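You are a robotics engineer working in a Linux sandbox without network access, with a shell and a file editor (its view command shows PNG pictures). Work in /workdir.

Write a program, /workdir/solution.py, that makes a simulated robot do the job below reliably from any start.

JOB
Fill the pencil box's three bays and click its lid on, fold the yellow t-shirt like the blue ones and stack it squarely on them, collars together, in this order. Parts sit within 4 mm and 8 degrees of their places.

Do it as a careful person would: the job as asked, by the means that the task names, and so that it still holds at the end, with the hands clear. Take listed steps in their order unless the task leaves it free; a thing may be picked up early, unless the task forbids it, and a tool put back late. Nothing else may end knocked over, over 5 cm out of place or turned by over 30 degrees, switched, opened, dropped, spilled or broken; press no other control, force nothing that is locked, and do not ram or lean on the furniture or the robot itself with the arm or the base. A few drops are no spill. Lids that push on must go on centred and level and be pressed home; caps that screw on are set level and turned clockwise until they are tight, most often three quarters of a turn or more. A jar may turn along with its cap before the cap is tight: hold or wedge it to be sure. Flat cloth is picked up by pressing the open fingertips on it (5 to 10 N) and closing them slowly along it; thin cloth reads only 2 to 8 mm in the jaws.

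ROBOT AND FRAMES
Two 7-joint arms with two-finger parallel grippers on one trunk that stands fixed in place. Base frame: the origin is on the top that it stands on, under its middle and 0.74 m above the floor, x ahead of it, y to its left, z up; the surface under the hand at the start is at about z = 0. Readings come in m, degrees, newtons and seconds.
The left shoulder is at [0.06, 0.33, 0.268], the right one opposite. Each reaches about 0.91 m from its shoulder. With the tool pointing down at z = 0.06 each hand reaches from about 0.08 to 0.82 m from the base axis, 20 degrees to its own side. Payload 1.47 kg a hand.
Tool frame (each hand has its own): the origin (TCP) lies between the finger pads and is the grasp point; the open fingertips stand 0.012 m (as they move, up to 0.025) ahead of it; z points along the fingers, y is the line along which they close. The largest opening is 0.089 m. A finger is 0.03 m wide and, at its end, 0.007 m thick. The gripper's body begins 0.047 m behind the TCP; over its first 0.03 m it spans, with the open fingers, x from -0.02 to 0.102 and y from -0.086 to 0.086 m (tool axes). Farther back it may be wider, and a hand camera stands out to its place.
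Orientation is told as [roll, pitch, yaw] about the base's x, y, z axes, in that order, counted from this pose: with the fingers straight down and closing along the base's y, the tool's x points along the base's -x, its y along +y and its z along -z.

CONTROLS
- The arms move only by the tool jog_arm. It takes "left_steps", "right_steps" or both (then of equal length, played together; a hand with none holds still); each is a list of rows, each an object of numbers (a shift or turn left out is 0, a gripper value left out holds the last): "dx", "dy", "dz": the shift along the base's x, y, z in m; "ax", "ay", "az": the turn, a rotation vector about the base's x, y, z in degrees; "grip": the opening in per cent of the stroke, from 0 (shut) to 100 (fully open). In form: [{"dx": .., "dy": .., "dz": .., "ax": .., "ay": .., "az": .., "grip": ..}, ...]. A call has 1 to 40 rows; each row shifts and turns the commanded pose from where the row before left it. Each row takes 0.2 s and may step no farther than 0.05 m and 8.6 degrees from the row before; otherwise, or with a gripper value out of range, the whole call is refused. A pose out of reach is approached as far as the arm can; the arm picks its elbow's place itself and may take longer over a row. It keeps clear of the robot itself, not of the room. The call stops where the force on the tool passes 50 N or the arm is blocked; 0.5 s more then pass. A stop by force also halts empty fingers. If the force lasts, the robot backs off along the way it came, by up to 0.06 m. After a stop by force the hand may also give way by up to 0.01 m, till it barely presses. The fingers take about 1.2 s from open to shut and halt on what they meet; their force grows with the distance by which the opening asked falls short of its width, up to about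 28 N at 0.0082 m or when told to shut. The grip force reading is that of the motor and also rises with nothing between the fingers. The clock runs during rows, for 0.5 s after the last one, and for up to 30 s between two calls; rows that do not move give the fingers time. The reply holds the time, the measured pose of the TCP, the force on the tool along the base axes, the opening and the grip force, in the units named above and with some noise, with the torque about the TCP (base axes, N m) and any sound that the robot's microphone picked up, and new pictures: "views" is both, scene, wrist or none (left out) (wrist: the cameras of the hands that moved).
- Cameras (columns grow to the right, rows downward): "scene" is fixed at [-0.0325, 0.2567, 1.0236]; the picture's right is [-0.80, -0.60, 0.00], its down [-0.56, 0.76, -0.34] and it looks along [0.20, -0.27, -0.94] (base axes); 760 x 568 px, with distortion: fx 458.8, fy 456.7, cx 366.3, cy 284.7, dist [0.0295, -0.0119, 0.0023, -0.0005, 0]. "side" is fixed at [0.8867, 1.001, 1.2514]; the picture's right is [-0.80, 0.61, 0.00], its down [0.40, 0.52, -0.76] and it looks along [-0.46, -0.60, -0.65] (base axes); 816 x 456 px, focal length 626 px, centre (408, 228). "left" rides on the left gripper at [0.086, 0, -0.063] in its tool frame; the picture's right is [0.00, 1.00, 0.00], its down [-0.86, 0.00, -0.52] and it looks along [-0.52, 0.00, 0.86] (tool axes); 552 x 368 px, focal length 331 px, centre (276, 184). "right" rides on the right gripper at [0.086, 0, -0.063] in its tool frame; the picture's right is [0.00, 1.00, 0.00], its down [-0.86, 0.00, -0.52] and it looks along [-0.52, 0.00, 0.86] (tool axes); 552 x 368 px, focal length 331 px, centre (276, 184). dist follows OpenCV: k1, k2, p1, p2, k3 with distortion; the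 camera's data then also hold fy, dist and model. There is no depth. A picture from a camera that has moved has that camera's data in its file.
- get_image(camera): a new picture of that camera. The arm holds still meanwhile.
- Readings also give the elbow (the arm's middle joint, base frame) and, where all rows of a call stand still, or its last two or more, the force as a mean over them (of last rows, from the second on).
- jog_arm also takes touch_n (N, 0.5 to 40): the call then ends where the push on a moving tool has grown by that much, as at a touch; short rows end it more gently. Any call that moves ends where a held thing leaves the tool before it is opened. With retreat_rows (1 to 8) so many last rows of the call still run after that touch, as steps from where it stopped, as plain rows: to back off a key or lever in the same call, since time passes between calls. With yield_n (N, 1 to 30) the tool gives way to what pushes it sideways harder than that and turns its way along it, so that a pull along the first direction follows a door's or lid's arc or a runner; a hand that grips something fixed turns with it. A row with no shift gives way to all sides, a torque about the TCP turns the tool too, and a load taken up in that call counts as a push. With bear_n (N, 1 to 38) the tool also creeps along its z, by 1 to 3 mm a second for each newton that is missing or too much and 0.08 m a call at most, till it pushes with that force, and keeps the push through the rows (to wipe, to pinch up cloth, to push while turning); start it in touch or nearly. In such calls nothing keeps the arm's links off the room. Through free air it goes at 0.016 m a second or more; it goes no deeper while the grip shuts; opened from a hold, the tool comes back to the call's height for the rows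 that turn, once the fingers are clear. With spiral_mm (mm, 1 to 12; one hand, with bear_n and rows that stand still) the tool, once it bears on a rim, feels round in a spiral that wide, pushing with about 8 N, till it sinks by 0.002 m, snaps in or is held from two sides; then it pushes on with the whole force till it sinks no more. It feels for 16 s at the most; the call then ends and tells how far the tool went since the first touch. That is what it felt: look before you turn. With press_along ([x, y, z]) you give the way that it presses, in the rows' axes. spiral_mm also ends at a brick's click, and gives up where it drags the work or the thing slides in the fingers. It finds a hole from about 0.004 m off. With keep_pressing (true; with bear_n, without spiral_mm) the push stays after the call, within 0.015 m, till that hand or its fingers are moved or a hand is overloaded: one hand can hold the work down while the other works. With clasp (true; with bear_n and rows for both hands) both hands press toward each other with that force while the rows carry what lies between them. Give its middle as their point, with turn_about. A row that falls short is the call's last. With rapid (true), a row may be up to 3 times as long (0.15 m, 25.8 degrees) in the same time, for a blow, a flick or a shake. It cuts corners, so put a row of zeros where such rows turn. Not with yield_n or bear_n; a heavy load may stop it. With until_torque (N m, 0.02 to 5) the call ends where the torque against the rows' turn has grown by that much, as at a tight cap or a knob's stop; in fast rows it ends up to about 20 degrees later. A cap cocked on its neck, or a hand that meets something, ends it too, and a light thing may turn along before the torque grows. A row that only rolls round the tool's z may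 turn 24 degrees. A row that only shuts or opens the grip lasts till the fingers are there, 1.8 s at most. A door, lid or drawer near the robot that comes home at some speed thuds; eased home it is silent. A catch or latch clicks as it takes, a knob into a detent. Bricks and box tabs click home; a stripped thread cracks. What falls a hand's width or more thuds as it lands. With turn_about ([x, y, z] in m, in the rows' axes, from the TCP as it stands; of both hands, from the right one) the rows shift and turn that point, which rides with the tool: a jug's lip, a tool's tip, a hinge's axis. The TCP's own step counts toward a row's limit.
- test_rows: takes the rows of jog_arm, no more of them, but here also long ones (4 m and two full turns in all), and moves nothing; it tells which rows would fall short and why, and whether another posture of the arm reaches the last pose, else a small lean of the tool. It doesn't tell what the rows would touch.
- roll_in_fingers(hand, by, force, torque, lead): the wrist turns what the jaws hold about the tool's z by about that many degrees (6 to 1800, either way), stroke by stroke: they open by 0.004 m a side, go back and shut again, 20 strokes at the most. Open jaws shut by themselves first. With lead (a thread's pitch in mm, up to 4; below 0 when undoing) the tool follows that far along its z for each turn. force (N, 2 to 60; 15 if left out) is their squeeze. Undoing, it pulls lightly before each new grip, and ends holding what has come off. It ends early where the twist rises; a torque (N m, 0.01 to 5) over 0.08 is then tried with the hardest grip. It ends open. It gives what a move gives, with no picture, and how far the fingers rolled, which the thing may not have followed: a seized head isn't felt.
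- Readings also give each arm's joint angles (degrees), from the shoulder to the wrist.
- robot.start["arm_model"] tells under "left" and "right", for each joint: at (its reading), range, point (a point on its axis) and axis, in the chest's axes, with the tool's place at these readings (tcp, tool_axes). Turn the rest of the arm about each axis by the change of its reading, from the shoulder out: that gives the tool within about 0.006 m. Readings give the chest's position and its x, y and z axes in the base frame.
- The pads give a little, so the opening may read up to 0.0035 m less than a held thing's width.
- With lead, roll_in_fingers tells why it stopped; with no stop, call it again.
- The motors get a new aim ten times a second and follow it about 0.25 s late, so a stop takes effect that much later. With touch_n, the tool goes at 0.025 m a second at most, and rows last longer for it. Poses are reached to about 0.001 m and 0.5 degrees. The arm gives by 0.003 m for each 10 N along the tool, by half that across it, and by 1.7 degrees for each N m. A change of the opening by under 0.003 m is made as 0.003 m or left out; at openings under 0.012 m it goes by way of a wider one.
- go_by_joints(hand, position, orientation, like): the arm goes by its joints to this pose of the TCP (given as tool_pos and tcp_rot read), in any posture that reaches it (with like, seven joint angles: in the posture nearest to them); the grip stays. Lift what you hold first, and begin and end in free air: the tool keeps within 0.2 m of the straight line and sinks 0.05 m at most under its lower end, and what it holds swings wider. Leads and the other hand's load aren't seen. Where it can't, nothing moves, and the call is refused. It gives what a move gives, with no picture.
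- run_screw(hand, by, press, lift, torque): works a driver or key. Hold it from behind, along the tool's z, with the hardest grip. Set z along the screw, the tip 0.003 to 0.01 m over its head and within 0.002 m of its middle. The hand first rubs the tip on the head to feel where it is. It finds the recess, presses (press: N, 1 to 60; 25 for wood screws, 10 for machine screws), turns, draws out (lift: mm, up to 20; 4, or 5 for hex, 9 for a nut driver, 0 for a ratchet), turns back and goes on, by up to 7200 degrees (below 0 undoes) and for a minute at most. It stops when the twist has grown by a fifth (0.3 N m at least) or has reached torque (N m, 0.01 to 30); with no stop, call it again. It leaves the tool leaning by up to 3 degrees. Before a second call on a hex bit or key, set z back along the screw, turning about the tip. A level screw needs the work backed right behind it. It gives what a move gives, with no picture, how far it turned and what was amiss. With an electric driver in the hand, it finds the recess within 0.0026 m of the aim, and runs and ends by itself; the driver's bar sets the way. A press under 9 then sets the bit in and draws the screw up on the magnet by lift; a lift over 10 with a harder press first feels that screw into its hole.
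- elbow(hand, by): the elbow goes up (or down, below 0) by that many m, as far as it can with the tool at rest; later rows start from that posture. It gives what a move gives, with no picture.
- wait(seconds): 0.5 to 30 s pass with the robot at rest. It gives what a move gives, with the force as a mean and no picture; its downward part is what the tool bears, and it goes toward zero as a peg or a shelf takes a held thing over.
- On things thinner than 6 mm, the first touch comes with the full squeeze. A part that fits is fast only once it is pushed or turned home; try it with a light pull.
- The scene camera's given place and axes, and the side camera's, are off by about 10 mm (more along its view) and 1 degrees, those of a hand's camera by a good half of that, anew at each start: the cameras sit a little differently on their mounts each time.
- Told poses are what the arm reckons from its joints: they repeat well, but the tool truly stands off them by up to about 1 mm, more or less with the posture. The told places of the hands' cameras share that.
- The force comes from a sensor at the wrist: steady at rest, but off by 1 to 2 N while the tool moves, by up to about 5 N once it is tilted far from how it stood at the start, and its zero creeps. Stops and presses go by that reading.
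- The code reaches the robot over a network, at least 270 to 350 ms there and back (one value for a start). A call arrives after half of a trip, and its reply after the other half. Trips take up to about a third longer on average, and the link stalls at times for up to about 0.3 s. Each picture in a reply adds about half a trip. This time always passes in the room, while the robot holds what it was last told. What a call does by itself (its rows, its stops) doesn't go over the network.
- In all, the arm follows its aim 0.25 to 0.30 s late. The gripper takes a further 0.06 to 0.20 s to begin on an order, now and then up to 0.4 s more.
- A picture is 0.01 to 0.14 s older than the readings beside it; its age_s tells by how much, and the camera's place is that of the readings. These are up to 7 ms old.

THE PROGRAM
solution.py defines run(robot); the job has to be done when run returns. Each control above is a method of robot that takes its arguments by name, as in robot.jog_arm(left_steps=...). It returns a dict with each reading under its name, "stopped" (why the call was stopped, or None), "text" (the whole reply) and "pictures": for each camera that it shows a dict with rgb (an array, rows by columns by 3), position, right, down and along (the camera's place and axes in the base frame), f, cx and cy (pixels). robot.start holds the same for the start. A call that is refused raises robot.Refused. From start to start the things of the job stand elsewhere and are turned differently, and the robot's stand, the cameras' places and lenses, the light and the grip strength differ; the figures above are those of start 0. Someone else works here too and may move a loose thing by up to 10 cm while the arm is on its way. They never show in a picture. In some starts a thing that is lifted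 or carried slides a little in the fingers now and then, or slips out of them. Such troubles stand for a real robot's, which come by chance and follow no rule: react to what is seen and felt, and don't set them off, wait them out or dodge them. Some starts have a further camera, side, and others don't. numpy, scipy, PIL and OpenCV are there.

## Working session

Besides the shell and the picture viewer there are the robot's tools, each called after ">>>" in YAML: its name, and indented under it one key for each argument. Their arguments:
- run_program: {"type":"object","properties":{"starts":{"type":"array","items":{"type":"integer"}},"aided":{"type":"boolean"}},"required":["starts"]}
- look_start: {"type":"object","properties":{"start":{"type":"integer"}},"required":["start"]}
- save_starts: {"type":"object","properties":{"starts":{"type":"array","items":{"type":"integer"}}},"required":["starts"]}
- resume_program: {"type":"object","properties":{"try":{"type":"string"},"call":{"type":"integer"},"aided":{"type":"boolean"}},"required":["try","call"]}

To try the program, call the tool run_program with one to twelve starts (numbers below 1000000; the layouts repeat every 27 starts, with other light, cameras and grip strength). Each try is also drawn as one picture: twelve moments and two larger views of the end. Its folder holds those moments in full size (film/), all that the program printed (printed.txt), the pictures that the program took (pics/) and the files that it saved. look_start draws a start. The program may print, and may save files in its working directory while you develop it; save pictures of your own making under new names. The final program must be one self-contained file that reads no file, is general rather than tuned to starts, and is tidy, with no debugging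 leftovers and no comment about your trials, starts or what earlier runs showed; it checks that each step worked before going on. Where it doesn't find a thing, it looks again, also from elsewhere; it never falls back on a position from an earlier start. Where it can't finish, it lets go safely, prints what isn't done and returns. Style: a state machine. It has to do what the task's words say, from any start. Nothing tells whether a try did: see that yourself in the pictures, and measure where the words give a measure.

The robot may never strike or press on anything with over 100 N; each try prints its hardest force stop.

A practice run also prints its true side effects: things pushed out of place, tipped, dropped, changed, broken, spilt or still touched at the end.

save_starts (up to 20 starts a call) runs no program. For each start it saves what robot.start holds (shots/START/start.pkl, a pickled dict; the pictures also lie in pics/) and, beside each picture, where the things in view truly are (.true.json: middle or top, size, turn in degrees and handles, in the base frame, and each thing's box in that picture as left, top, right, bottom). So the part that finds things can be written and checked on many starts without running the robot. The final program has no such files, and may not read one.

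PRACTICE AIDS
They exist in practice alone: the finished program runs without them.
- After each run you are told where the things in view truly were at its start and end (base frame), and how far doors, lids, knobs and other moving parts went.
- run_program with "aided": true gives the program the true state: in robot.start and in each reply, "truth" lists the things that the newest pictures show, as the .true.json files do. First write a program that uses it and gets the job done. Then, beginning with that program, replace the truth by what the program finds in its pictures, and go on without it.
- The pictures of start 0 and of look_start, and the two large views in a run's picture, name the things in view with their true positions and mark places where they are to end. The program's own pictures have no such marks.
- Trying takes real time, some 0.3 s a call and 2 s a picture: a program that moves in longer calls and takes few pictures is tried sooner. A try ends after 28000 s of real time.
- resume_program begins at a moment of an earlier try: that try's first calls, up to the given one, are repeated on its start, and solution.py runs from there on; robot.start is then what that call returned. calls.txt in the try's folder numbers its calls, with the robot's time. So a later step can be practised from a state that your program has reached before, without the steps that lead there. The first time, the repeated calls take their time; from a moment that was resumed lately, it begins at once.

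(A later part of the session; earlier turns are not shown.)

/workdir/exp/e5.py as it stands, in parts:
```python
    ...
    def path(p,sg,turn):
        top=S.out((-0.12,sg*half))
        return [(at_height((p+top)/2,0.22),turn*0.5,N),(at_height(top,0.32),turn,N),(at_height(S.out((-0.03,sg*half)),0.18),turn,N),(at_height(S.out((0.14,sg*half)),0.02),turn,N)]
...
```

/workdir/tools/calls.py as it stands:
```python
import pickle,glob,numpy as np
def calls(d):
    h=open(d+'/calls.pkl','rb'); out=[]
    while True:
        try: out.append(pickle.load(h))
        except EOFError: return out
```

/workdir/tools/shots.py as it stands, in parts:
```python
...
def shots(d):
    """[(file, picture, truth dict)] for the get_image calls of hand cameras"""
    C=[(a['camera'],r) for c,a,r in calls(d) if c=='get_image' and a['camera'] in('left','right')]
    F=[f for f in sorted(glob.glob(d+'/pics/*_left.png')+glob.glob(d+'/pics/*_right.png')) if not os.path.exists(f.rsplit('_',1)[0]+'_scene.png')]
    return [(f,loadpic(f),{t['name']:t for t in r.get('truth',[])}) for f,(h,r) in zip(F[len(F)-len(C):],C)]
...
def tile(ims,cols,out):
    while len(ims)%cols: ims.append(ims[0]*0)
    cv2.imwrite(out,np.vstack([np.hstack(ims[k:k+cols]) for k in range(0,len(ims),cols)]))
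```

```bash
cd /workdir && cat src/22_look.py src/25_stroke.py exp/dev.py exp/cl.py
```

```text
# ---------------------------------------------------------------- looking

def hidden_share(eyes, points, arms):
    """For each eye, the share of the points that the mast or an arm's column hides."""
    steps = np.linspace(0.02, 0.9, 24)[:, None, None, None]
    probes = points[None] + (eyes[:, None] - points[None]) * steps
    posts = MAST + [(arm.shoulder * [1, 1, 0], arm.shoulder, 0.07) for arm in arms.values()]
    return np.any([(segment_distance(probes, a, b) < radius).any(0) for a, b, radius in posts], 0).mean(1)


def plan_look(rig, hand, points, distance, slant=(0.0, 0.0), side=None):
    """A pose from which the hand's camera sees the points, near the wished distance, slant and camera side."""
    middle = (points.min(0) + points.max(0)) / 2
    offsets = np.array([[0.0, 0.0]] + [heading(a) * size for size in (0.18, 0.4) for a in np.radians(np.arange(0, 360, 45))])
    ways = at_height(offsets + slant, 1.0)
    ways /= np.linalg.norm(ways, axis=1, keepdims=True)
    way_cost = 4 * (offsets ** 2).sum(1) + 10 * hidden_share(middle + ways * distance, points, rig.arms)
    way, scale, roll = (g.ravel() for g in np.meshgrid(np.arange(len(ways)), [1.0, 1.12, 0.9], np.radians(np.arange(0, 360, 30))))
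    roll = roll + (side or 0.0)
    eyes = middle + ways[way] * distance * scale[:, None]
    axes = tool_axes(roll, -ways[way, :2]) @ turn3([0, np.radians(27), 0])
    local = np.einsum("nab,nka->nkb", axes @ CAMERA_AXES, points[None] - eyes[:, None])
    margin = picture_margin(local[..., :2] / local[..., 2:] * 331 + [276, 184])
    cost = way_cost[way] + 2 * np.abs(scale - 1) + np.maximum(12 - margin, 0).max(1) / 12
    if side is not None:
        cost += np.abs(wrap(roll - side))
    for batch in np.split(np.argsort(cost), [40, 140, 320]):
        plan = rig.plan(hand, (eyes[batch] - axes[batch] @ CAMERA_PLACE, axes[batch], cost[batch], roll[batch]))
        if plan and plan.cost < cost[batch[-1]] + 1.5:
            break
    return plan


def look(rig, points, distance, hands=HANDS, **wishes):
    """Take a picture of the points with the hand that sees them best."""
    points = np.asarray(points, float)
    plans = [plan for plan in (plan_look(rig, hand, points, distance, **wishes) for hand in hands) if plan]
    if not plans:
        raise Setback("no hand can look there")
    plan = min(plans, key=lambda p: p.cost)
    position, axes = plan.poses[0]
    middle = (points.min(0) + points.max(0)) / 2
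    sight = position + axes @ CAMERA_PLACE, middle, np.linalg.norm(points - middle, axis=1).max() + 0.03
    rig.stand_clear(other_hand(plan.hand), plan.postures, sight)
    rig.travel(plan)
    rig.grip(plan.hand, WIDE_OPEN)
    return rig.picture(plan.hand)

# ---------------------------------------------------------------- ways for a hand that works on cloth

TIP = 0.024  # how far nearly shut fingertips stand ahead of the TCP


def tip_pose(point, side, lean):
    """The pose that puts the lowest corner of the fingertips on a point."""
    axes = tool_axes(side, lean)
    corner = -0.013 * np.clip(axes[..., 2, 0] / 0.2, -1, 1)[..., None] * axes[..., 0]
    return point - axes[..., 2] * TIP - corner, axes


def shifted(offset):
    return lambda pose, tag: ((pose[0] + offset)[None], pose[1][None], np.zeros(1), tag[None])


def carried(point, turn, wish, shoulder):
    """A stage that takes the fingertips to a point, turned since the pinch, leaning as wished or as reach demands."""
    outward = angle_of(point - shoulder)
    spread = [heading(outward + a) * np.radians(size) for size, angles in
              ((0, [0]), (20, [0, 1.3, -1.3, 2.5, -2.5]), (40, [0, 1.0, -1.0, np.pi]), (58, [0, 0.6, -0.6]), (75, [0]))
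              for a in angles]

    def stage(pose, tag):
        leans = np.array(spread + [wish, tag[1:]])
        cost = ((leans - wish) ** 2).sum(1) * 0.6 + ((leans - tag[1:]) ** 2).sum(1) * 0.4
        sides = np.full(len(leans), tag[0])
        return (*tip_pose(point, sides + turn, leans), cost, np.column_stack([sides, leans]))
    return stage


class Stroke:
    """Pinch cloth at a point, with the pinched ridge along an angle, and carry it through waypoints.

    A waypoint is (point, turn since the pinch, wished lean); slack is how far the ridge may be turned from its angle."""

    def __init__(self, point, ridge, waypoints, slack=0.3, opening=0.035):
        self.point, self.ridge, self.waypoints, self.slack, self.opening = point, ridge, waypoints, slack, opening

    def plan(self, rig, hand, others=None, hover=0.09):
        turn, flip, tilt = (g.ravel() for g in np.meshgrid(np.linspace(-1, 1, 3 + 2 * int(self.slack / 0.45)), [0, np.pi],
                                                           np.radians([0, 20, -20, 35, -35, 48, -48])))
        sides = self.ridge + turn * self.slack + flip
        leans = (heading(sides) * tilt).T
        first = (*tip_pose(at_height(self.point, hover), sides, leans), 0.6 * turn ** 2 + 2.0 * tilt ** 2,
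                 np.column_stack([sides, leans]))
        stages = [shifted(-UP * hover), shifted(UP * 0.012)]
        stages += [carried(np.array(point), turn, np.array(wish), rig.arms[hand].shoulder)
                   for point, turn, wish in self.waypoints]
        return rig.plan(hand, first, stages + [shifted(UP * 0.07)], others)


def plan_pair(rig, strokes, hover=0.09):
    """Plans for two strokes made together, with the hands either way round."""
    best = None
    for first_hand in HANDS[::-1]:
        for one, two in (strokes, strokes[::-1]):
            lead = one.plan(rig, first_hand, hover=hover)
            mate = lead and two.plan(rig, other_hand(first_hand), lead.postures, hover)
            if mate and (best is None or lead.cost + mate.cost < sum(p.cost for p in best)):
                best = [lead, mate]
        if best:
            break
    return best


import time, pickle, os, sys, builtins
_T0=time.time()
_LOG=sys.stdout if 'START' in os.environ else open('log.txt','w',buffering=1)
def log(*a): builtins.print(*a,file=_LOG)
START=int(os.environ['START']) if 'START' in os.environ else int(os.getcwd().split('start')[-1].split('_')[0])
if 'View' not in globals():
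    class View:
        def __init__(s,p): s.p=p
_call=Rig.call
_n=[0]
def _logged(self,control,**a):
    t=time.time(); _n[0]+=1
    try: r=_call(self,control,**a)
    except Setback as e:
        log('  #%d'%_n[0],e); raise
    hs=[h for h in HANDS if a.get('hand')==h or h+'_steps' in a]
    log('  #%d %s real %.1f (%.0f) t=%s'%(_n[0],control,time.time()-t,time.time()-_T0,r.get('time_s')),(r.get('stopped') or '')[:90],*[(h[0],r[h+'_tool_pos'],r[h+'_wrist_force'],r[h+'_gripper_width']) for h in hs if h+'_tool_pos' in r],*[(k,r[k]) for k in r if 'sound' in k or 'heard' in k or 'short' in k])
    if 'START' not in os.environ:
        with open('calls.pkl','ab') as f: pickle.dump((control,a,{k:v for k,v in r.items() if k!='pictures'}),f)
    return r
Rig.call=_logged
def setup(robot):
    if 'arm_model' not in robot.start:
        log('no arm model'); robot.start['arm_model']=pickle.load(open('/workdir/shots/0/start.pkl','rb'))['arm_model']
    rig=Rig(robot)
    sys.path.insert(0,'/workdir/tools'); import cam
    th=cam.truth(START%27)
    lid=th['pencil box lid']; a=np.radians(lid['yaw'])
    table=Place(Place(lid['centre'],a).out((0,-0.05)),a)
    u,v=heading(a),heading(a+np.pi/2)
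    rig.walls=[(u,u@table.out((-0.37,0))),(-v,-v@table.out((0,0.54)))]
    return rig,table,th
def shirt(rig):
    for t in rig.now.get('truth',[]):
        if t['name']=='yellow t-shirt':
            log('    shirt',{k:t[k] for k in t if k not in('name','corners','box')}); return t

MOCK='START' in os.environ
N=(0,0)
def ring(xy,r,z=0.0): return at_height(xy+(heading(np.radians(np.arange(0,360,45)))*r).T,z)
def see(rig,pts,d,**k):
    v=look(rig,pts,d,**k); return v,shirt(rig)
def yellow_points(v,z=0.005):
    rgb=cv2.GaussianBlur(v.rgb.astype(np.float32),(0,0),0.8)
    m=(rgb[...,2]<0.55*rgb[...,0])&(rgb[...,1]>0.66*rgb[...,0])&(rgb[...,0]>60)
    n,lab,st,cen=cv2.connectedComponentsWithStats(m.astype(np.uint8))
    vv,uu=np.nonzero(lab==1+np.argmax(st[1:,4]))
    return v.on_plane(np.stack([uu,vv],1),z)
def frame_of(s):
    c=np.array(s['own_corners'])[:,:2]; mid=(c[0]+c[1])/2
    a=angle_of(c[1]-c[0])+np.pi/2
    if heading(a)@(np.array(s['centre'][:2])-mid)<0: a+=np.pi
    return Place(mid,a)   # x toward the collar
def arc(F,p,q,lean,apex=0.75,end=0.012):
    p=np.array(p,float); q=np.array(q,float); d=np.linalg.norm(p-q)/2; out=unit(F.out(p)-F.out(q))
    return [(at_height(F.out(p+(q-p)*f),0.012+(end-0.012)*f+d*apex*h),0,out*lean*f) for f,h in ((0.2,0.65),(0.5,1),(0.8,0.6),(1,0))]
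def one(rig,stroke,hover=0.07,hands=HANDS):
    ps=[p for p in (stroke.plan(rig,h,hover=hover) for h in hands) if p]
    return ps and [min(ps,key=lambda p:p.cost)]
def perform(rig,plans,opening=0.035,mode='pos',depth=-0.0005,shut=0.0,pics=(),release=None,step=0.048):
    if not plans or not all(plans): raise Setback('no plan')
    log('plans',[(p.hand[0],round(float(p.cost),1),[int(np.degrees(np.arccos(min(1,-a[2,2])))) for _,a in p.poses[2:-1]]) for p in plans],mode)
    rig.stand_clear(other_hand(plans[0].hand),plans[0].postures[:1] if len(plans)>1 else plans[0].postures)
    for p in plans:
        rig.travel(p); log('   posture off',np.degrees(np.abs(rig.joints(p.hand)-p.postures[0]).max()).round())
    both=lambda rows:{p.hand:[dict(r) for r in rows] for p in plans}
    def join(*parts): return {p.hand:sum((x[p.hand] for x in parts),[]) for p in plans}
    rig.jog(both([grip_row(opening)]))
    closing=both([grip_row(o) for o in np.linspace(opening,shut,3)[1:]] if shut<opening else [{}])
    if mode=='bear': depth+=0.003
    rig.jog(rig.rows({p.hand:[(p.poses[1][0]+UP*(depth+d),p.poses[1][1]) for d in (0.014,0.004,0)] for p in plans}))
    if mode=='bear': rig.jog(join(both([{},{}]),closing),bear_n=7,press_along=[0,0,-1])
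    else: rig.jog(closing)
    first=2
    for k in pics:
        rig.jog(rig.rows({p.hand:p.poses[first:k+4] for p in plans},step),most=16); first=k+4
        if 'side' in rig.robot.start['pictures'] or 1:
            try: rig.call('get_image',camera='side')
            except Setback: pass
    rig.jog(rig.rows({p.hand:p.poses[first:-1] for p in plans},step),most=16)
    rig.jog(join(both([grip_row(release or opening)]),rig.rows({p.hand:p.poses[-1:] for p in plans},0.04)))
def guarded(f):
    def run(robot):
        try: f(robot)
        except Exception:
            import traceback; log(traceback.format_exc())
    return run
```

```bash
cd /workdir && cat exp/e5.py; cat tools/mock.py tools/looks.py tools/shots.py
```

```text
BASE=9
def late(rig,T,k):
    hf,tr=[('collar2','fold'),('hem2','foldflip'),('collar1','open'),('hem1','openflip')][k%4]
    log('variant',k,hf,tr)
    S=Place(T.out((0.3,0.27)),T.angle+np.pi/2)
    v,s=see(rig,at_height(S.out([(x,y) for x in(-.23,.23) for y in(-.12,.12)]),0),0.45)
    F=Place(S.out((-0.2,0)),S.angle)
    P=F.into(yellow_points(v,0.01)) if not MOCK else np.array([[0,-.08],[.42,.08]])
    lo,hi=np.percentile(P,[0.5,99.5],axis=0); F=Place(F.out((lo[0],(lo[1]+hi[1])/2)),F.angle); w=(hi[1]-lo[1])/2; log('strip',lo,hi)
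    ys=(w-0.025,0.025-w) if hf[-1]=='2' else (0,)
    if hf[0]=='c': st=[Stroke(F.out((0.37,y)),F.angle+np.pi/2*(y!=0),arc(F,(0.37,y),(0.045,y),0.9,0.55,0.025),0.6) for y in ys]
    else: st=[Stroke(F.out((0.02,y)),F.angle+np.pi/2*(y!=0),arc(F,(0.02,y),(0.385,y),0.9,0.55,0.03),0.6) for y in ys]
    perform(rig,plan_pair(rig,st) if len(st)>1 else one(rig,st[0]),0.035,'bear',0.004)
    c=F.out((0.11 if hf[0]=='c' else 0.32,0))
    v,s=see(rig,ring(c,0.17),0.4)
    G=Place(c,F.angle+(0 if hf[0]=='c' else np.pi))  # x toward the fold
    P=G.into(yellow_points(v,0.015)) if not MOCK else np.array([[-.11,-.08],[.11,.08]])
    lo,hi=np.percentile(P,[0.5,99.5],axis=0); G=Place(G.out((lo+hi)/2),G.angle); log('packet',hi-lo); h=(hi-lo)[0]/2
    if tr[0]=='o': G=Place(G.xy,G.angle+np.pi)
    p=G.out((h-(0.032 if tr[0]=='f' else 0.05),0))
    d=-1 if 'flip' in tr else 1
    D=Place(S.xy,G.angle)
    way=[(at_height(G.out((-0.03,0)),0.15),0,N)]+[(at_height(D.out((x*d,0)),z),0,N) for x,z in ((-0.14,0.23),(-0.1,0.17),(0.08,0.015))]
    perform(rig,one(rig,Stroke(p,G.angle+np.pi/2,way,0.0)) or one(rig,Stroke(p,G.angle,way,0.0)),0.05,'bear',0.01,pics=(1,),release=0.06)
    see(rig,ring(S.xy,0.17),0.4)
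@guarded
def run(robot):
    rig,T,th=setup(robot)
    if START%27==26: return late(rig,T,START//27 if MOCK else int(os.path.basename(os.getcwd())[:3]))
    k=[1,2,4,7,5,6,0,3,8,9,10,15].index(START%27)
    W=Place(T.out((T.into(np.zeros(2))[0]-0.19,0)),T.angle)
    s=th['yellow t-shirt']; c=np.array(s['centre'][:2])
    rig.heaps['shirt']=(at_height(c,0),at_height(c,0.03),0.085)
    hand=HANDS[k%2]
    for n,(d,sl,sd) in enumerate(((0.42,(0,0),0),(0.3,(0.3,0),2.1),(0.3,(-0.3,0),-2.1))):
        look(rig,ring(T.out((0,-0.06)),0.16 if n else 0.22),d,hands=[hand],slant=sl,side=T.angle+sd)
    b=th['pencil box']; B=Place(b['centre'],np.radians(b['yaw']))
    look(rig,ring(B.xy,0.05),0.19,hands=[hand],side=B.angle+np.pi/2)
    v,_=see(rig,ring(c,0.13),0.38,hands=['left'])
    rot=np.radians([0,-50][k//3%2]); to=W.out((0.5,0.28)); via=W.out((0.5,0.1))
    opening,shut,z=[(0.088,0.088,0.015),(0.088,0.03,0.02),(0.06,0.0,0.03)][k%3]
    log('S0',opening,shut,z,rot)
    st=Stroke(c,T.angle+0.35,[(at_height(via,z),0,N),(at_height(to,z),rot,N)],1.5)
    p=one(rig,st,0.15,['left']) or one(rig,Stroke(c+heading(T.angle)*0.03,st.ridge,st.waypoints,1.5),0.12,['left'])
    if p: p[0].poses[2]=(p[0].poses[1][0]+UP*z,p[0].poses[1][1])
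    perform(rig,p,opening,'pos',z,shut,step=0.03)
    rig.heaps['shirt']=(at_height(to,0),at_height(to,0.03),0.085)
    v,s2=see(rig,ring(to,0.14),0.36)
    if MOCK: s2=dict(centre=to,own_corners=[(np.array(p[:2])-c)@turn2(rot).T+to for p in s['own_corners']])
    s=s2; c=np.array(s['centre'][:2])
    P2,P3=(np.array(s['own_corners'][i][:2]) for i in (2,3))
    H=Place(c,angle_of(P3-P2))
    P2=H.out(H.into(P2)+(0,-0.03)); P3=H.out(H.into(P3)+(0.0,0.012))
    S=Place(W.out((0.53,0.25)),W.angle+np.radians(195)); half=0.205
    turn=wrap(S.angle-np.pi/2-H.angle); log('turn',turn)
    def path(p,sg,turn):
        top=S.out((-0.12,sg*half))
        return [(at_height((p+top)/2,0.22),turn*0.5,N),(at_height(top,0.32),turn,N),(at_height(S.out((-0.03,sg*half)),0.18),turn,N),(at_height(S.out((0.14,sg*half)),0.02),turn,N)]
    perform(rig,plan_pair(rig,[Stroke(P2,H.angle+0.3+np.pi/2,path(P2,1,turn-0.3),0.9),Stroke(P3,H.angle+0.8+np.pi/2,path(P3,-1,turn-0.8),0.9)],0.13),0.04,'pos',0.001)
    del rig.heaps['shirt']
    v,s=see(rig,at_height(S.out([(-.15,-.17),(-.15,.17),(.15,-.25),(.15,.25)]),0),0.5)
    if MOCK: s=dict(own_corners=S.out([(-0.12,-0.152),(-0.12,0.152),(0.14,-0.22),(0.14,0.22)]),centre=S.xy)
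    F=frame_of(s); mode=['pos','bear'][k%2]
    ridge=[0,np.pi/2][k//2%2]; log('S2',ridge,mode)
    strokes=[]
    for c in np.array(s['own_corners'])[:2,:2]:
        y=F.into(c)[1]; y-=np.sign(y)*(0.012 if ridge else 0.022); x0=0.022 if ridge else 0.012; turn=wrap(S.angle-F.angle)
        way=[(at_height(S.out((x,y)),z),turn,N) for x,z in ((0.05,0.25),(0.25,0.47),(0.2,0.39),(-0.1,0.11),(-0.195,0.008))]
        strokes.append(Stroke(F.out((x0,y)),F.angle+ridge,way))
    perform(rig,plan_pair(rig,strokes,0.06),0.035,mode)
    outline=at_height(S.out([(-.23,-.17),(-.23,.17),(.12,-.26),(.12,.26),(.23,.1),(.23,-.1)]),0)
    v,s=see(rig,outline,0.55)
    if MOCK: s=dict(own_corners=S.out([(-0.21,-0.152),(-0.21,0.152),(0.11,-0.248),(0.11,0.248)]),centre=S.xy)
    F=frame_of(s); C=F.into(np.array(s['own_corners'])); log('corners',C.round(3).tolist())
    for sg in (1,-1):
        for part in ('sleeve','hem'):
            P=F.into(yellow_points(v)) if not MOCK else np.repeat(C,2,0)
            if part=='sleeve':
                P=P[P[:,0]>0.22]; e=(P[:,1]*sg).max(); p=P[P[:,1]*sg>e-0.045].mean(0)
            else:
                e=P[np.argmax(P@[-0.7,sg*0.7])]; p=e+(0.02,-sg*0.022)
            q=(p[0],sg*0.185-p[1]); log('fold',part,p,q)
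            perform(rig,one(rig,Stroke(F.out(p),F.angle+[0,np.pi/2][k//6],arc(F,p,q,0.8),0.3)),0.035 if part=='sleeve' else 0.028,mode)
            v,s=see(rig,outline,0.52)
        break
"""Kinematic stand-in for the robot: checks that a script plans and runs."""
import sys,os,runpy,numpy as np
sys.path.insert(0,'/workdir/tools')
from cam import start,truth
from scipy.spatial.transform import Rotation
class Mock:
    class Refused(Exception): pass
    def __init__(s,i,G):
        s.start=start(i); s.start['truth']=list(truth(i).values()); s.G=G
        s.arms={h:G['Arm'](s.start['arm_model'][h],np.array(s.start['chest position'])) for h in('left','right')}
        s.q={h:np.radians(s.start[h+'_joint angles']) for h in s.arms}; s.w={h:.0888 for h in s.arms}; s.t=0
    def reply(s,stopped=None):
        r=dict(stopped=stopped,text='',time_s=round(s.t,1),truth=s.start['truth'],pictures=s.start['pictures'])
        for h,a in s.arms.items():
            p,R=a.pose(s.q[h][None])
            r[h+'_tool_pos']=p[0].round(4).tolist(); r[h+'_tcp_rot']=Rotation.from_matrix(R[0]@np.diag([-1.,1,-1])).as_euler('xyz',degrees=True).tolist()
            r[h+'_joint angles']=np.degrees(s.q[h]).round(1).tolist(); r[h+'_gripper_width']=s.w[h]; r[h+'_wrist_force']=[0,0,0]
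        return r
    def jog_arm(s,left_steps=None,right_steps=None,touch_n=None,**k):
        for h,rows in(('left',left_steps),('right',right_steps)):
            if not rows: continue
            a=s.arms[h];p,R=a.pose(s.q[h][None]);p,R=p[0],R[0]
            for r in rows:
                p=p+[r.get(x,0) for x in('dx','dy','dz')];R=Rotation.from_rotvec([r.get(x,0) for x in('ax','ay','az')],degrees=True).as_matrix()@R
                if touch_n: p[2]=max(p[2],0.022)
                q,m=a.solve(s.q[h][None],(p,R),5);s.q[h]=q[0];s.t+=.2
                if m[0]>.003: print('FALLS SHORT',p)
                if 'grip' in r: s.w[h]=max(.004,r['grip']*.000888)
        s.t+=.9
        return s.reply()
    def go_by_joints(s,hand,position,orientation,like):
        s.t+=1+np.abs(np.radians(like)-s.q[hand]).max(); s.q[hand]=np.radians(like); return s.reply()
    def get_image(s,camera): s.t+=.6; return s.reply()
    def test_rows(s,**k): return s.reply()
    def wait(s,seconds): s.t+=seconds; return s.reply()
if __name__=='__main__':
  for i in sys.argv[1:]:
    os.environ['START']=i; print('=====',i)
    G=runpy.run_path('/workdir/solution.py')
    try: G['run'](Mock(int(i)%27,G))
    except G['Setback'] as e: print('SETBACK',e)
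import sys,glob,os,cv2,numpy as np
sys.path.insert(0,'/workdir/tools')
from cam import *
# usage: looks.py out size half run starts... : orthophotos (table frame) of the single hand pictures, one row a start
out,size,half,run=sys.argv[1],int(sys.argv[2]),float(sys.argv[3]),sys.argv[4]
sel=eval(os.environ.get('SEL','slice(None)')); cols=int(os.environ.get('COLS',0))
rows=[]
for s in sys.argv[5:]:
    d=glob.glob(f'/workdir/runs/{run}_start{s}')[0]; ims=[]
    a=np.radians(truth(int(s)%27)['pencil box lid']['yaw'])
    for f in sorted(glob.glob(d+'/pics/*_left.png')+glob.glob(d+'/pics/*_right.png')):
        if os.path.exists(f.rsplit('_',1)[0]+'_scene.png'): continue
        p=loadpic(f); rgb=p['rgb'].astype(float)
        m=(rgb[...,2]<0.45*rgb[...,0])&(rgb[...,1]>0.68*rgb[...,0])&(rgb[...,0]>70)
        n,lab,st,cen=cv2.connectedComponentsWithStats(m.astype(np.uint8))
        if n<2 or st[1:,4].max()<1500: continue
        vv,uu=np.nonzero(lab==1+np.argmax(st[1:,4]))
        ray=p['along']+np.outer((uu-p['cx'])/p['f'],p['right'])+np.outer((vv-p['cy'])/p['f'],p['down'])
        P=(p['position']-ray*p['position'][2]/ray[:,2:])[:,:2]
        R=np.array([[np.cos(a),-np.sin(a)],[np.sin(a),np.cos(a)]]); Q=P@R; c=(Q.min(0)+Q.max(0))/2
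        X,Y=np.meshgrid(np.linspace(-half,half,size),np.linspace(half,-half,size))
        W=(np.stack([X,Y],-1)+c)@R.T
        uv=proj(p,np.dstack([W,0*X+0.005])).astype(np.float32)
        im=cv2.remap(p['rgb'],uv[...,0],uv[...,1],cv2.INTER_CUBIC)[:,:,::-1].copy()
        cv2.putText(im,s+':'+os.path.basename(f)[:5],(2,12),0,.45,(0,0,255),1); ims.append(im)
    rows.append(ims[sel])
if cols:
    al=sum(rows,[]); rows=[al[k:k+cols] for k in range(0,len(al),cols)]
n=max(map(len,rows)); z=np.zeros((size,size,3),np.uint8)
cv2.imwrite(out,np.vstack([np.hstack(r+[z]*(n-len(r))) for r in rows]))
import sys,glob,os,cv2,numpy as np
sys.path.insert(0,'/workdir/tools')
from cam import *
from calls import calls
def shots(d):
    """[(file, picture, truth dict)] for the get_image calls of hand cameras"""
    C=[(a['camera'],r) for c,a,r in calls(d) if c=='get_image' and a['camera'] in('left','right')]
    F=[f for f in sorted(glob.glob(d+'/pics/*_left.png')+glob.glob(d+'/pics/*_right.png')) if not os.path.exists(f.rsplit('_',1)[0]+'_scene.png')]
    return [(f,loadpic(f),{t['name']:t for t in r.get('truth',[])}) for f,(h,r) in zip(F[len(F)-len(C):],C)]
def plan_view(p,c,a,half,size,z=0.004):
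    R=np.array([[np.cos(a),-np.sin(a)],[np.sin(a),np.cos(a)]])
    X,Y=np.meshgrid(np.linspace(-half,half,size),np.linspace(half,-half,size))
    W=np.stack([X,Y],-1)@R.T+c
    uv=proj(p,np.dstack([W,0*X+z])).astype(np.float32)-0.5
    im=cv2.remap(p['rgb'],uv[...,0],uv[...,1],cv2.INTER_CUBIC)[:,:,::-1].copy()
    def px(P):
        q=(np.array(P[:2])-c)@R; return int((q[0]+half)/2/half*size),int((half-q[1])/2/half*size)
    return im,px
def tile(ims,cols,out):
    while len(ims)%cols: ims.append(ims[0]*0)
    cv2.imwrite(out,np.vstack([np.hstack(ims[k:k+cols]) for k in range(0,len(ims),cols)]))
```

View /workdir/start0/pics/000_side.png

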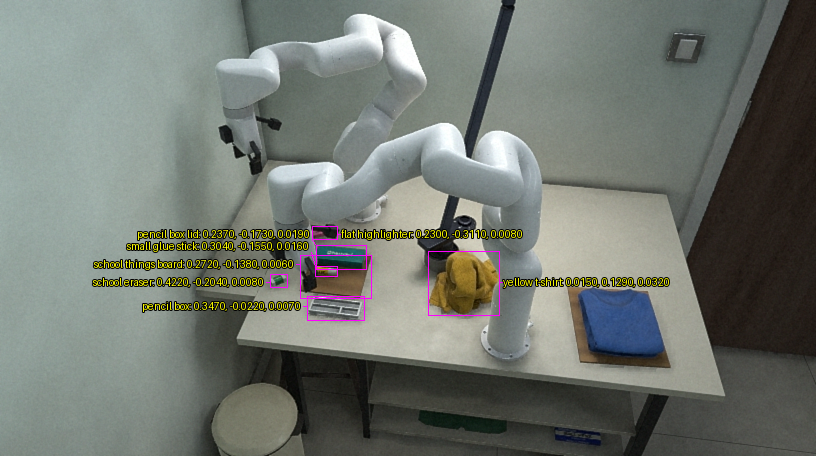

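```bash
cd /workdir && ls view; ls runs/009_start7 runs/009_start7/pics; cat tools/cam.py tools/env.py tools/pinch.py tools/m.py; python3 tools/looks.py view/a.png 250 0.32 009 4 7 5 6 10
```

```text
a.jpg
a.png
b.png
o.jpg
scenes0.jpg
scenes1.jpg
scenes2.jpg
runs/009_start7:
calls.pkl
calls.txt
film
film.png
log.txt
pics
printed.txt
solution.py

runs/009_start7/pics:
000_left.json
000_left.png
000_right.json
000_right.png
000_scene.json
000_scene.png
000_side.json
000_side.png
003_right.json
003_right.png
008_right.json
008_right.png
017_right.json
017_right.png
022_right.json
022_right.png
026_left.json
026_left.png
036_left.json
036_left.png
060_left.json
060_left.png
084_left.json
084_left.png
096_left.json
096_left.png
107_left.json
107_left.png
import numpy as np,cv2,pickle,json,glob
def proj(p,P):
    d=np.asarray(P,float)-p['position']
    z=d@np.array(p['along']); x=d@np.array(p['right'])/z; y=d@np.array(p['down'])/z
    if 'dist' in p:
        k1,k2,p1,p2,k3=p['dist']; r2=x*x+y*y; g=1+k1*r2+k2*r2*r2+k3*r2**3
        x,y=x*g+2*p1*x*y+p2*(r2+2*x*x),y*g+p1*(r2+2*y*y)+2*p2*x*y
        z=np.where(r2>1.6,-1,z)
    u=p['cx']+p['f']*x; v=p['cy']+p.get('fy',p['f'])*y
    return np.stack([np.where(z>0,u,-9),np.where(z>0,v,-9)],-1)
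def ortho(p,x0,x1,y0,y1,res,z=0):
    X,Y=np.meshgrid(np.arange(x0,x1,res),np.arange(y1,y0,-res))
    uv=proj(p,np.stack([X,Y,0*X+z],-1)).astype(np.float32)
    return cv2.remap(p['rgb'],uv[...,0],uv[...,1],cv2.INTER_CUBIC)[:,:,::-1].copy()
def start(i): return pickle.load(open(f'/workdir/shots/{i}/start.pkl','rb'))
def truth(i):
    th={}
    for f in sorted(glob.glob(f'/workdir/shots/{i}/pics/*.true.json')):
        for t in json.load(open(f))['things']: th.setdefault(t['name'],t)
    return th
def loadpic(f):
    p=json.load(open(f[:-4]+'.json'))
    p={k:(np.array(v) if isinstance(v,list) else v) for k,v in p.items()}
    p['rgb']=cv2.imread(f)[:,:,::-1].copy(); return p
def grid(im,x0,x1,y0,y1,res,st=.1):
    for x in np.arange(np.ceil(x0/st)*st,x1,st):
        u=int(round((x-x0)/res))
        cv2.putText(im,'%.1f'%x,(u-10,10),0,.3,(0,255,255),1)
        for y in np.arange(np.ceil(y0/st)*st,y1,st):
            v=int(round((y1-y)/res)); cv2.circle(im,(u,v),1,(0,0,255),-1); cv2.putText(im,'%.1f'%y,(0,v+3),0,.3,(0,255,255),1)
    return im
import runpy,os,sys,time,numpy as np
os.environ.setdefault('START','1'); os.environ['OMP_NUM_THREADS']='1'
sys.path.insert(0,'/workdir/tools')
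from mock import Mock
import cam
exec(open('/workdir/solution.py').read())
def world(i):
    global START
    START=i
    return setup(Mock(i%27,globals()))
def show(plans):
    return plans and [(p.hand[0],round(float(p.cost),1),[int(np.degrees(np.arccos(min(1,-a[2,2])))) for _,a in p.poses[2:-1]]) for p in plans]
import sys; sys.path.insert(0,'/workdir/tools')
from calls import *
for d in sys.argv[1:]:
    C=calls(d); line=d.split('/')[-1]
    for i,(c,a,r) in enumerate(C):
        if c!='jog_arm': continue
        hs=[h for h in('left','right') if h+'_steps' in a and any(x.get('grip')==0 for x in a[h+'_steps'])]
        if not hs: continue
        line+='\n   %s %.1fs'%('bear' if 'bear_n' in a else 'pos ',r['time_s']-C[i-1][2].get('time_s',0))
        for h in hs:
            ws=[]
            for c2,a2,r2 in C[i:i+8]:
                if c2!='jog_arm': continue
                if ws and any(x.get('grip',0)>0 for x in a2.get(h+'_steps',[])): break
                ws.append('%.1f'%(r2[h+'_gripper_width']*1000)+('!' if r2['stopped'] else ''))
            p=C[i-1][2]
            line+=' | %s F %.0f>%.0f z %.1f>%.1f w %s'%(h[0],p[h+'_wrist_force'][2],r[h+'_wrist_force'][2],p[h+'_tool_pos'][2]*1e3,r[h+'_tool_pos'][2]*1e3,' '.join(ws))
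    print(line)
import sys,cv2,numpy as np,glob,os
# usage: m.py out cols width files...
out,cols,w=sys.argv[1],int(sys.argv[2]),int(sys.argv[3])
ims=[]
for f in sys.argv[4:]:
    im=cv2.imread(f); h=int(im.shape[0]*w/im.shape[1])
    im=cv2.resize(im,(w,h),interpolation=cv2.INTER_CUBIC if w>im.shape[1] else cv2.INTER_AREA)
    cv2.putText(im,os.path.basename(f)[:-4],(4,14),0,.5,(0,0,255),1); ims.append(im)
H=max(i.shape[0] for i in ims)
ims=[np.pad(i,((0,H-i.shape[0]),(0,0),(0,0))) for i in ims]
while len(ims)%cols: ims.append(ims[0]*0)
cv2.imwrite(out,np.vstack([np.hstack(ims[k:k+cols]) for k in range(0,len(ims),cols)]))
```

View /workdir/view/a.png

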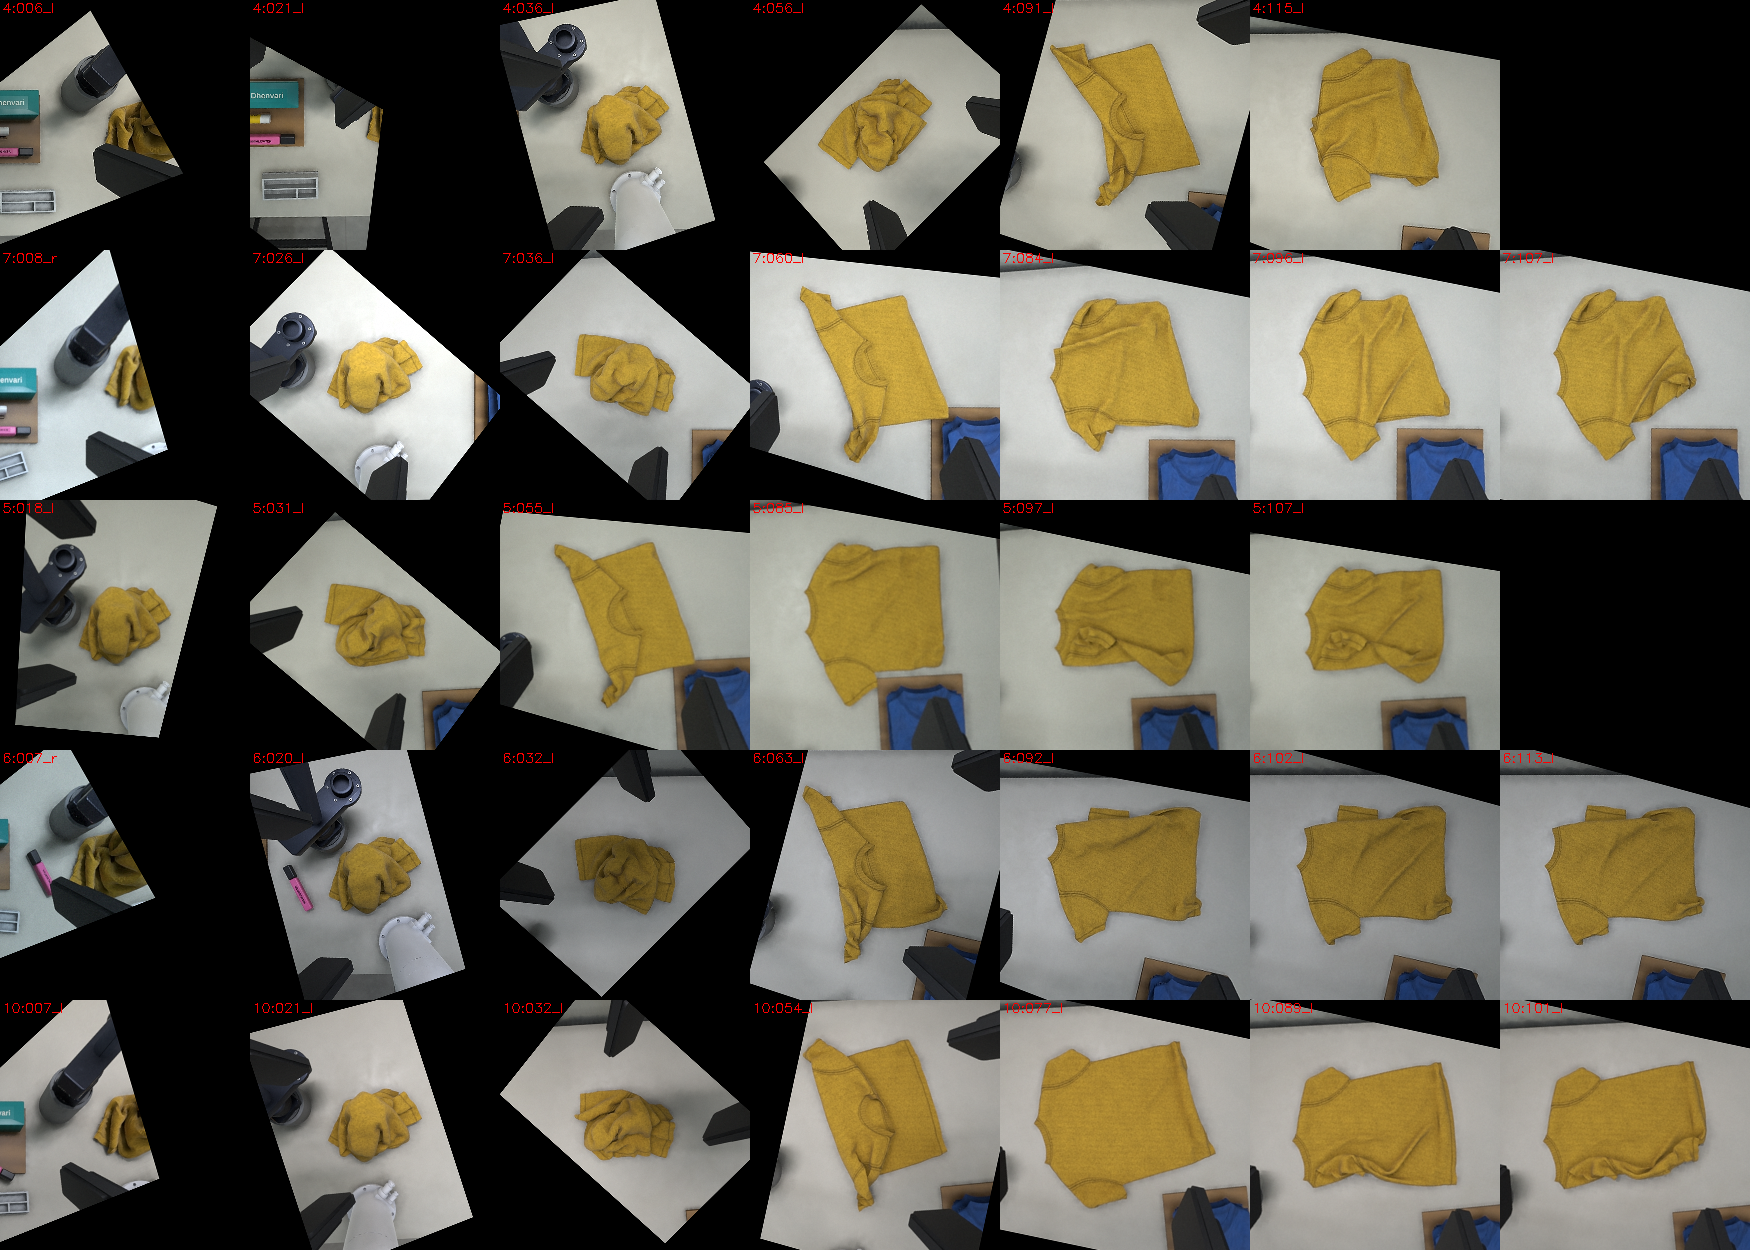

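```bash
cd /workdir && cat > /tmp/a.py <<'E'
import sys; sys.path.insert(0,'tools')
from shots import *
ims=[]
for s in (7,6,0):
    S=shots(f'runs/009_start{s}')
    ims+=[cv2.resize(p['rgb'][:,:,::-1],(460,307),interpolation=cv2.INTER_AREA) for f,p,t in S[:4]]
tile(ims,4,'view/a.png')
print({k:v for k,v in S[3][1].items() if k!='rgb'})
for n,t in S[0][2].items(): print(t)
E
python3 /tmp/a.py; cat runs/009_start7/printed.txt | head -30; python3 -c "import cv2; print(cv2.__version__, hasattr(cv2,'SIFT_create'))"
```

```text
{'position': array([ 0.3456, -0.0217,  0.1895]), 'right': array([-6.947e-01,  7.193e-01,  6.000e-04]), 'down': array([0.7175, 0.6929, 0.071 ]), 'along': array([ 0.0507,  0.0497, -0.9975]), 'f': 330.8, 'cx': 276.0, 'cy': 184.0, 'age_s': 0.075}
{'name': 'pencil box', 'centre': [0.347, -0.022, 0.007], 'size': [0.141, 0.058, 0.014], 'yaw': 134.0, 'tilt': 0, 'foot_top_z': [0.0, 0.014]}
{'name': 'flat highlighter', 'centre': [0.23, -0.311, 0.008], 'size': [0.124, 0.019, 0.016], 'yaw': -16.0, 'tilt': 0, 'foot_top_z': [0.0, 0.016]}
{'name': 'small glue stick', 'centre': [0.304, -0.155, 0.016], 'size': [0.076, 0.019, 0.019], 'yaw': 135.0, 'tilt': 11, 'foot_top_z': [0.004, 0.027]}
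{'name': 'school eraser', 'centre': [0.422, -0.204, 0.008], 'size': [0.043, 0.019, 0.016], 'yaw': 176.0, 'tilt': 0, 'foot_top_z': [0.0, 0.016]}
{'name': 'pencil box lid', 'centre': [0.237, -0.173, 0.019], 'size': [0.141, 0.058, 0.026], 'yaw': 135.0, 'tilt': 0, 'foot_top_z': [0.006, 0.032]}
{'name': 'yellow t-shirt', 'centre': [0.015, 0.129, 0.032], 'corners': [[0.122, 0.165, 0.004], [-0.102, 0.179, 0.008], [-0.086, 0.091, 0.002], [0.135, 0.109, 0.003]], 'top_z': 0.111, 'own_corners': [[0.068, 0.188, 0.001], [0.022, 0.131, 0.001], [-0.089, 0.164, 0.001], [0.108, 0.113, 0.001]], 'lies_open': 0.2, 'neck': [-0.061, 0.086, 0.005]}
{'name': 'school things board', 'centre': [0.272, -0.138, 0.006], 'size': [0.17, 0.17, 0.011], 'yaw': 135.0, 'tilt': 0, 'foot_top_z': [0.0, 0.011]}
4.12.0 True
```

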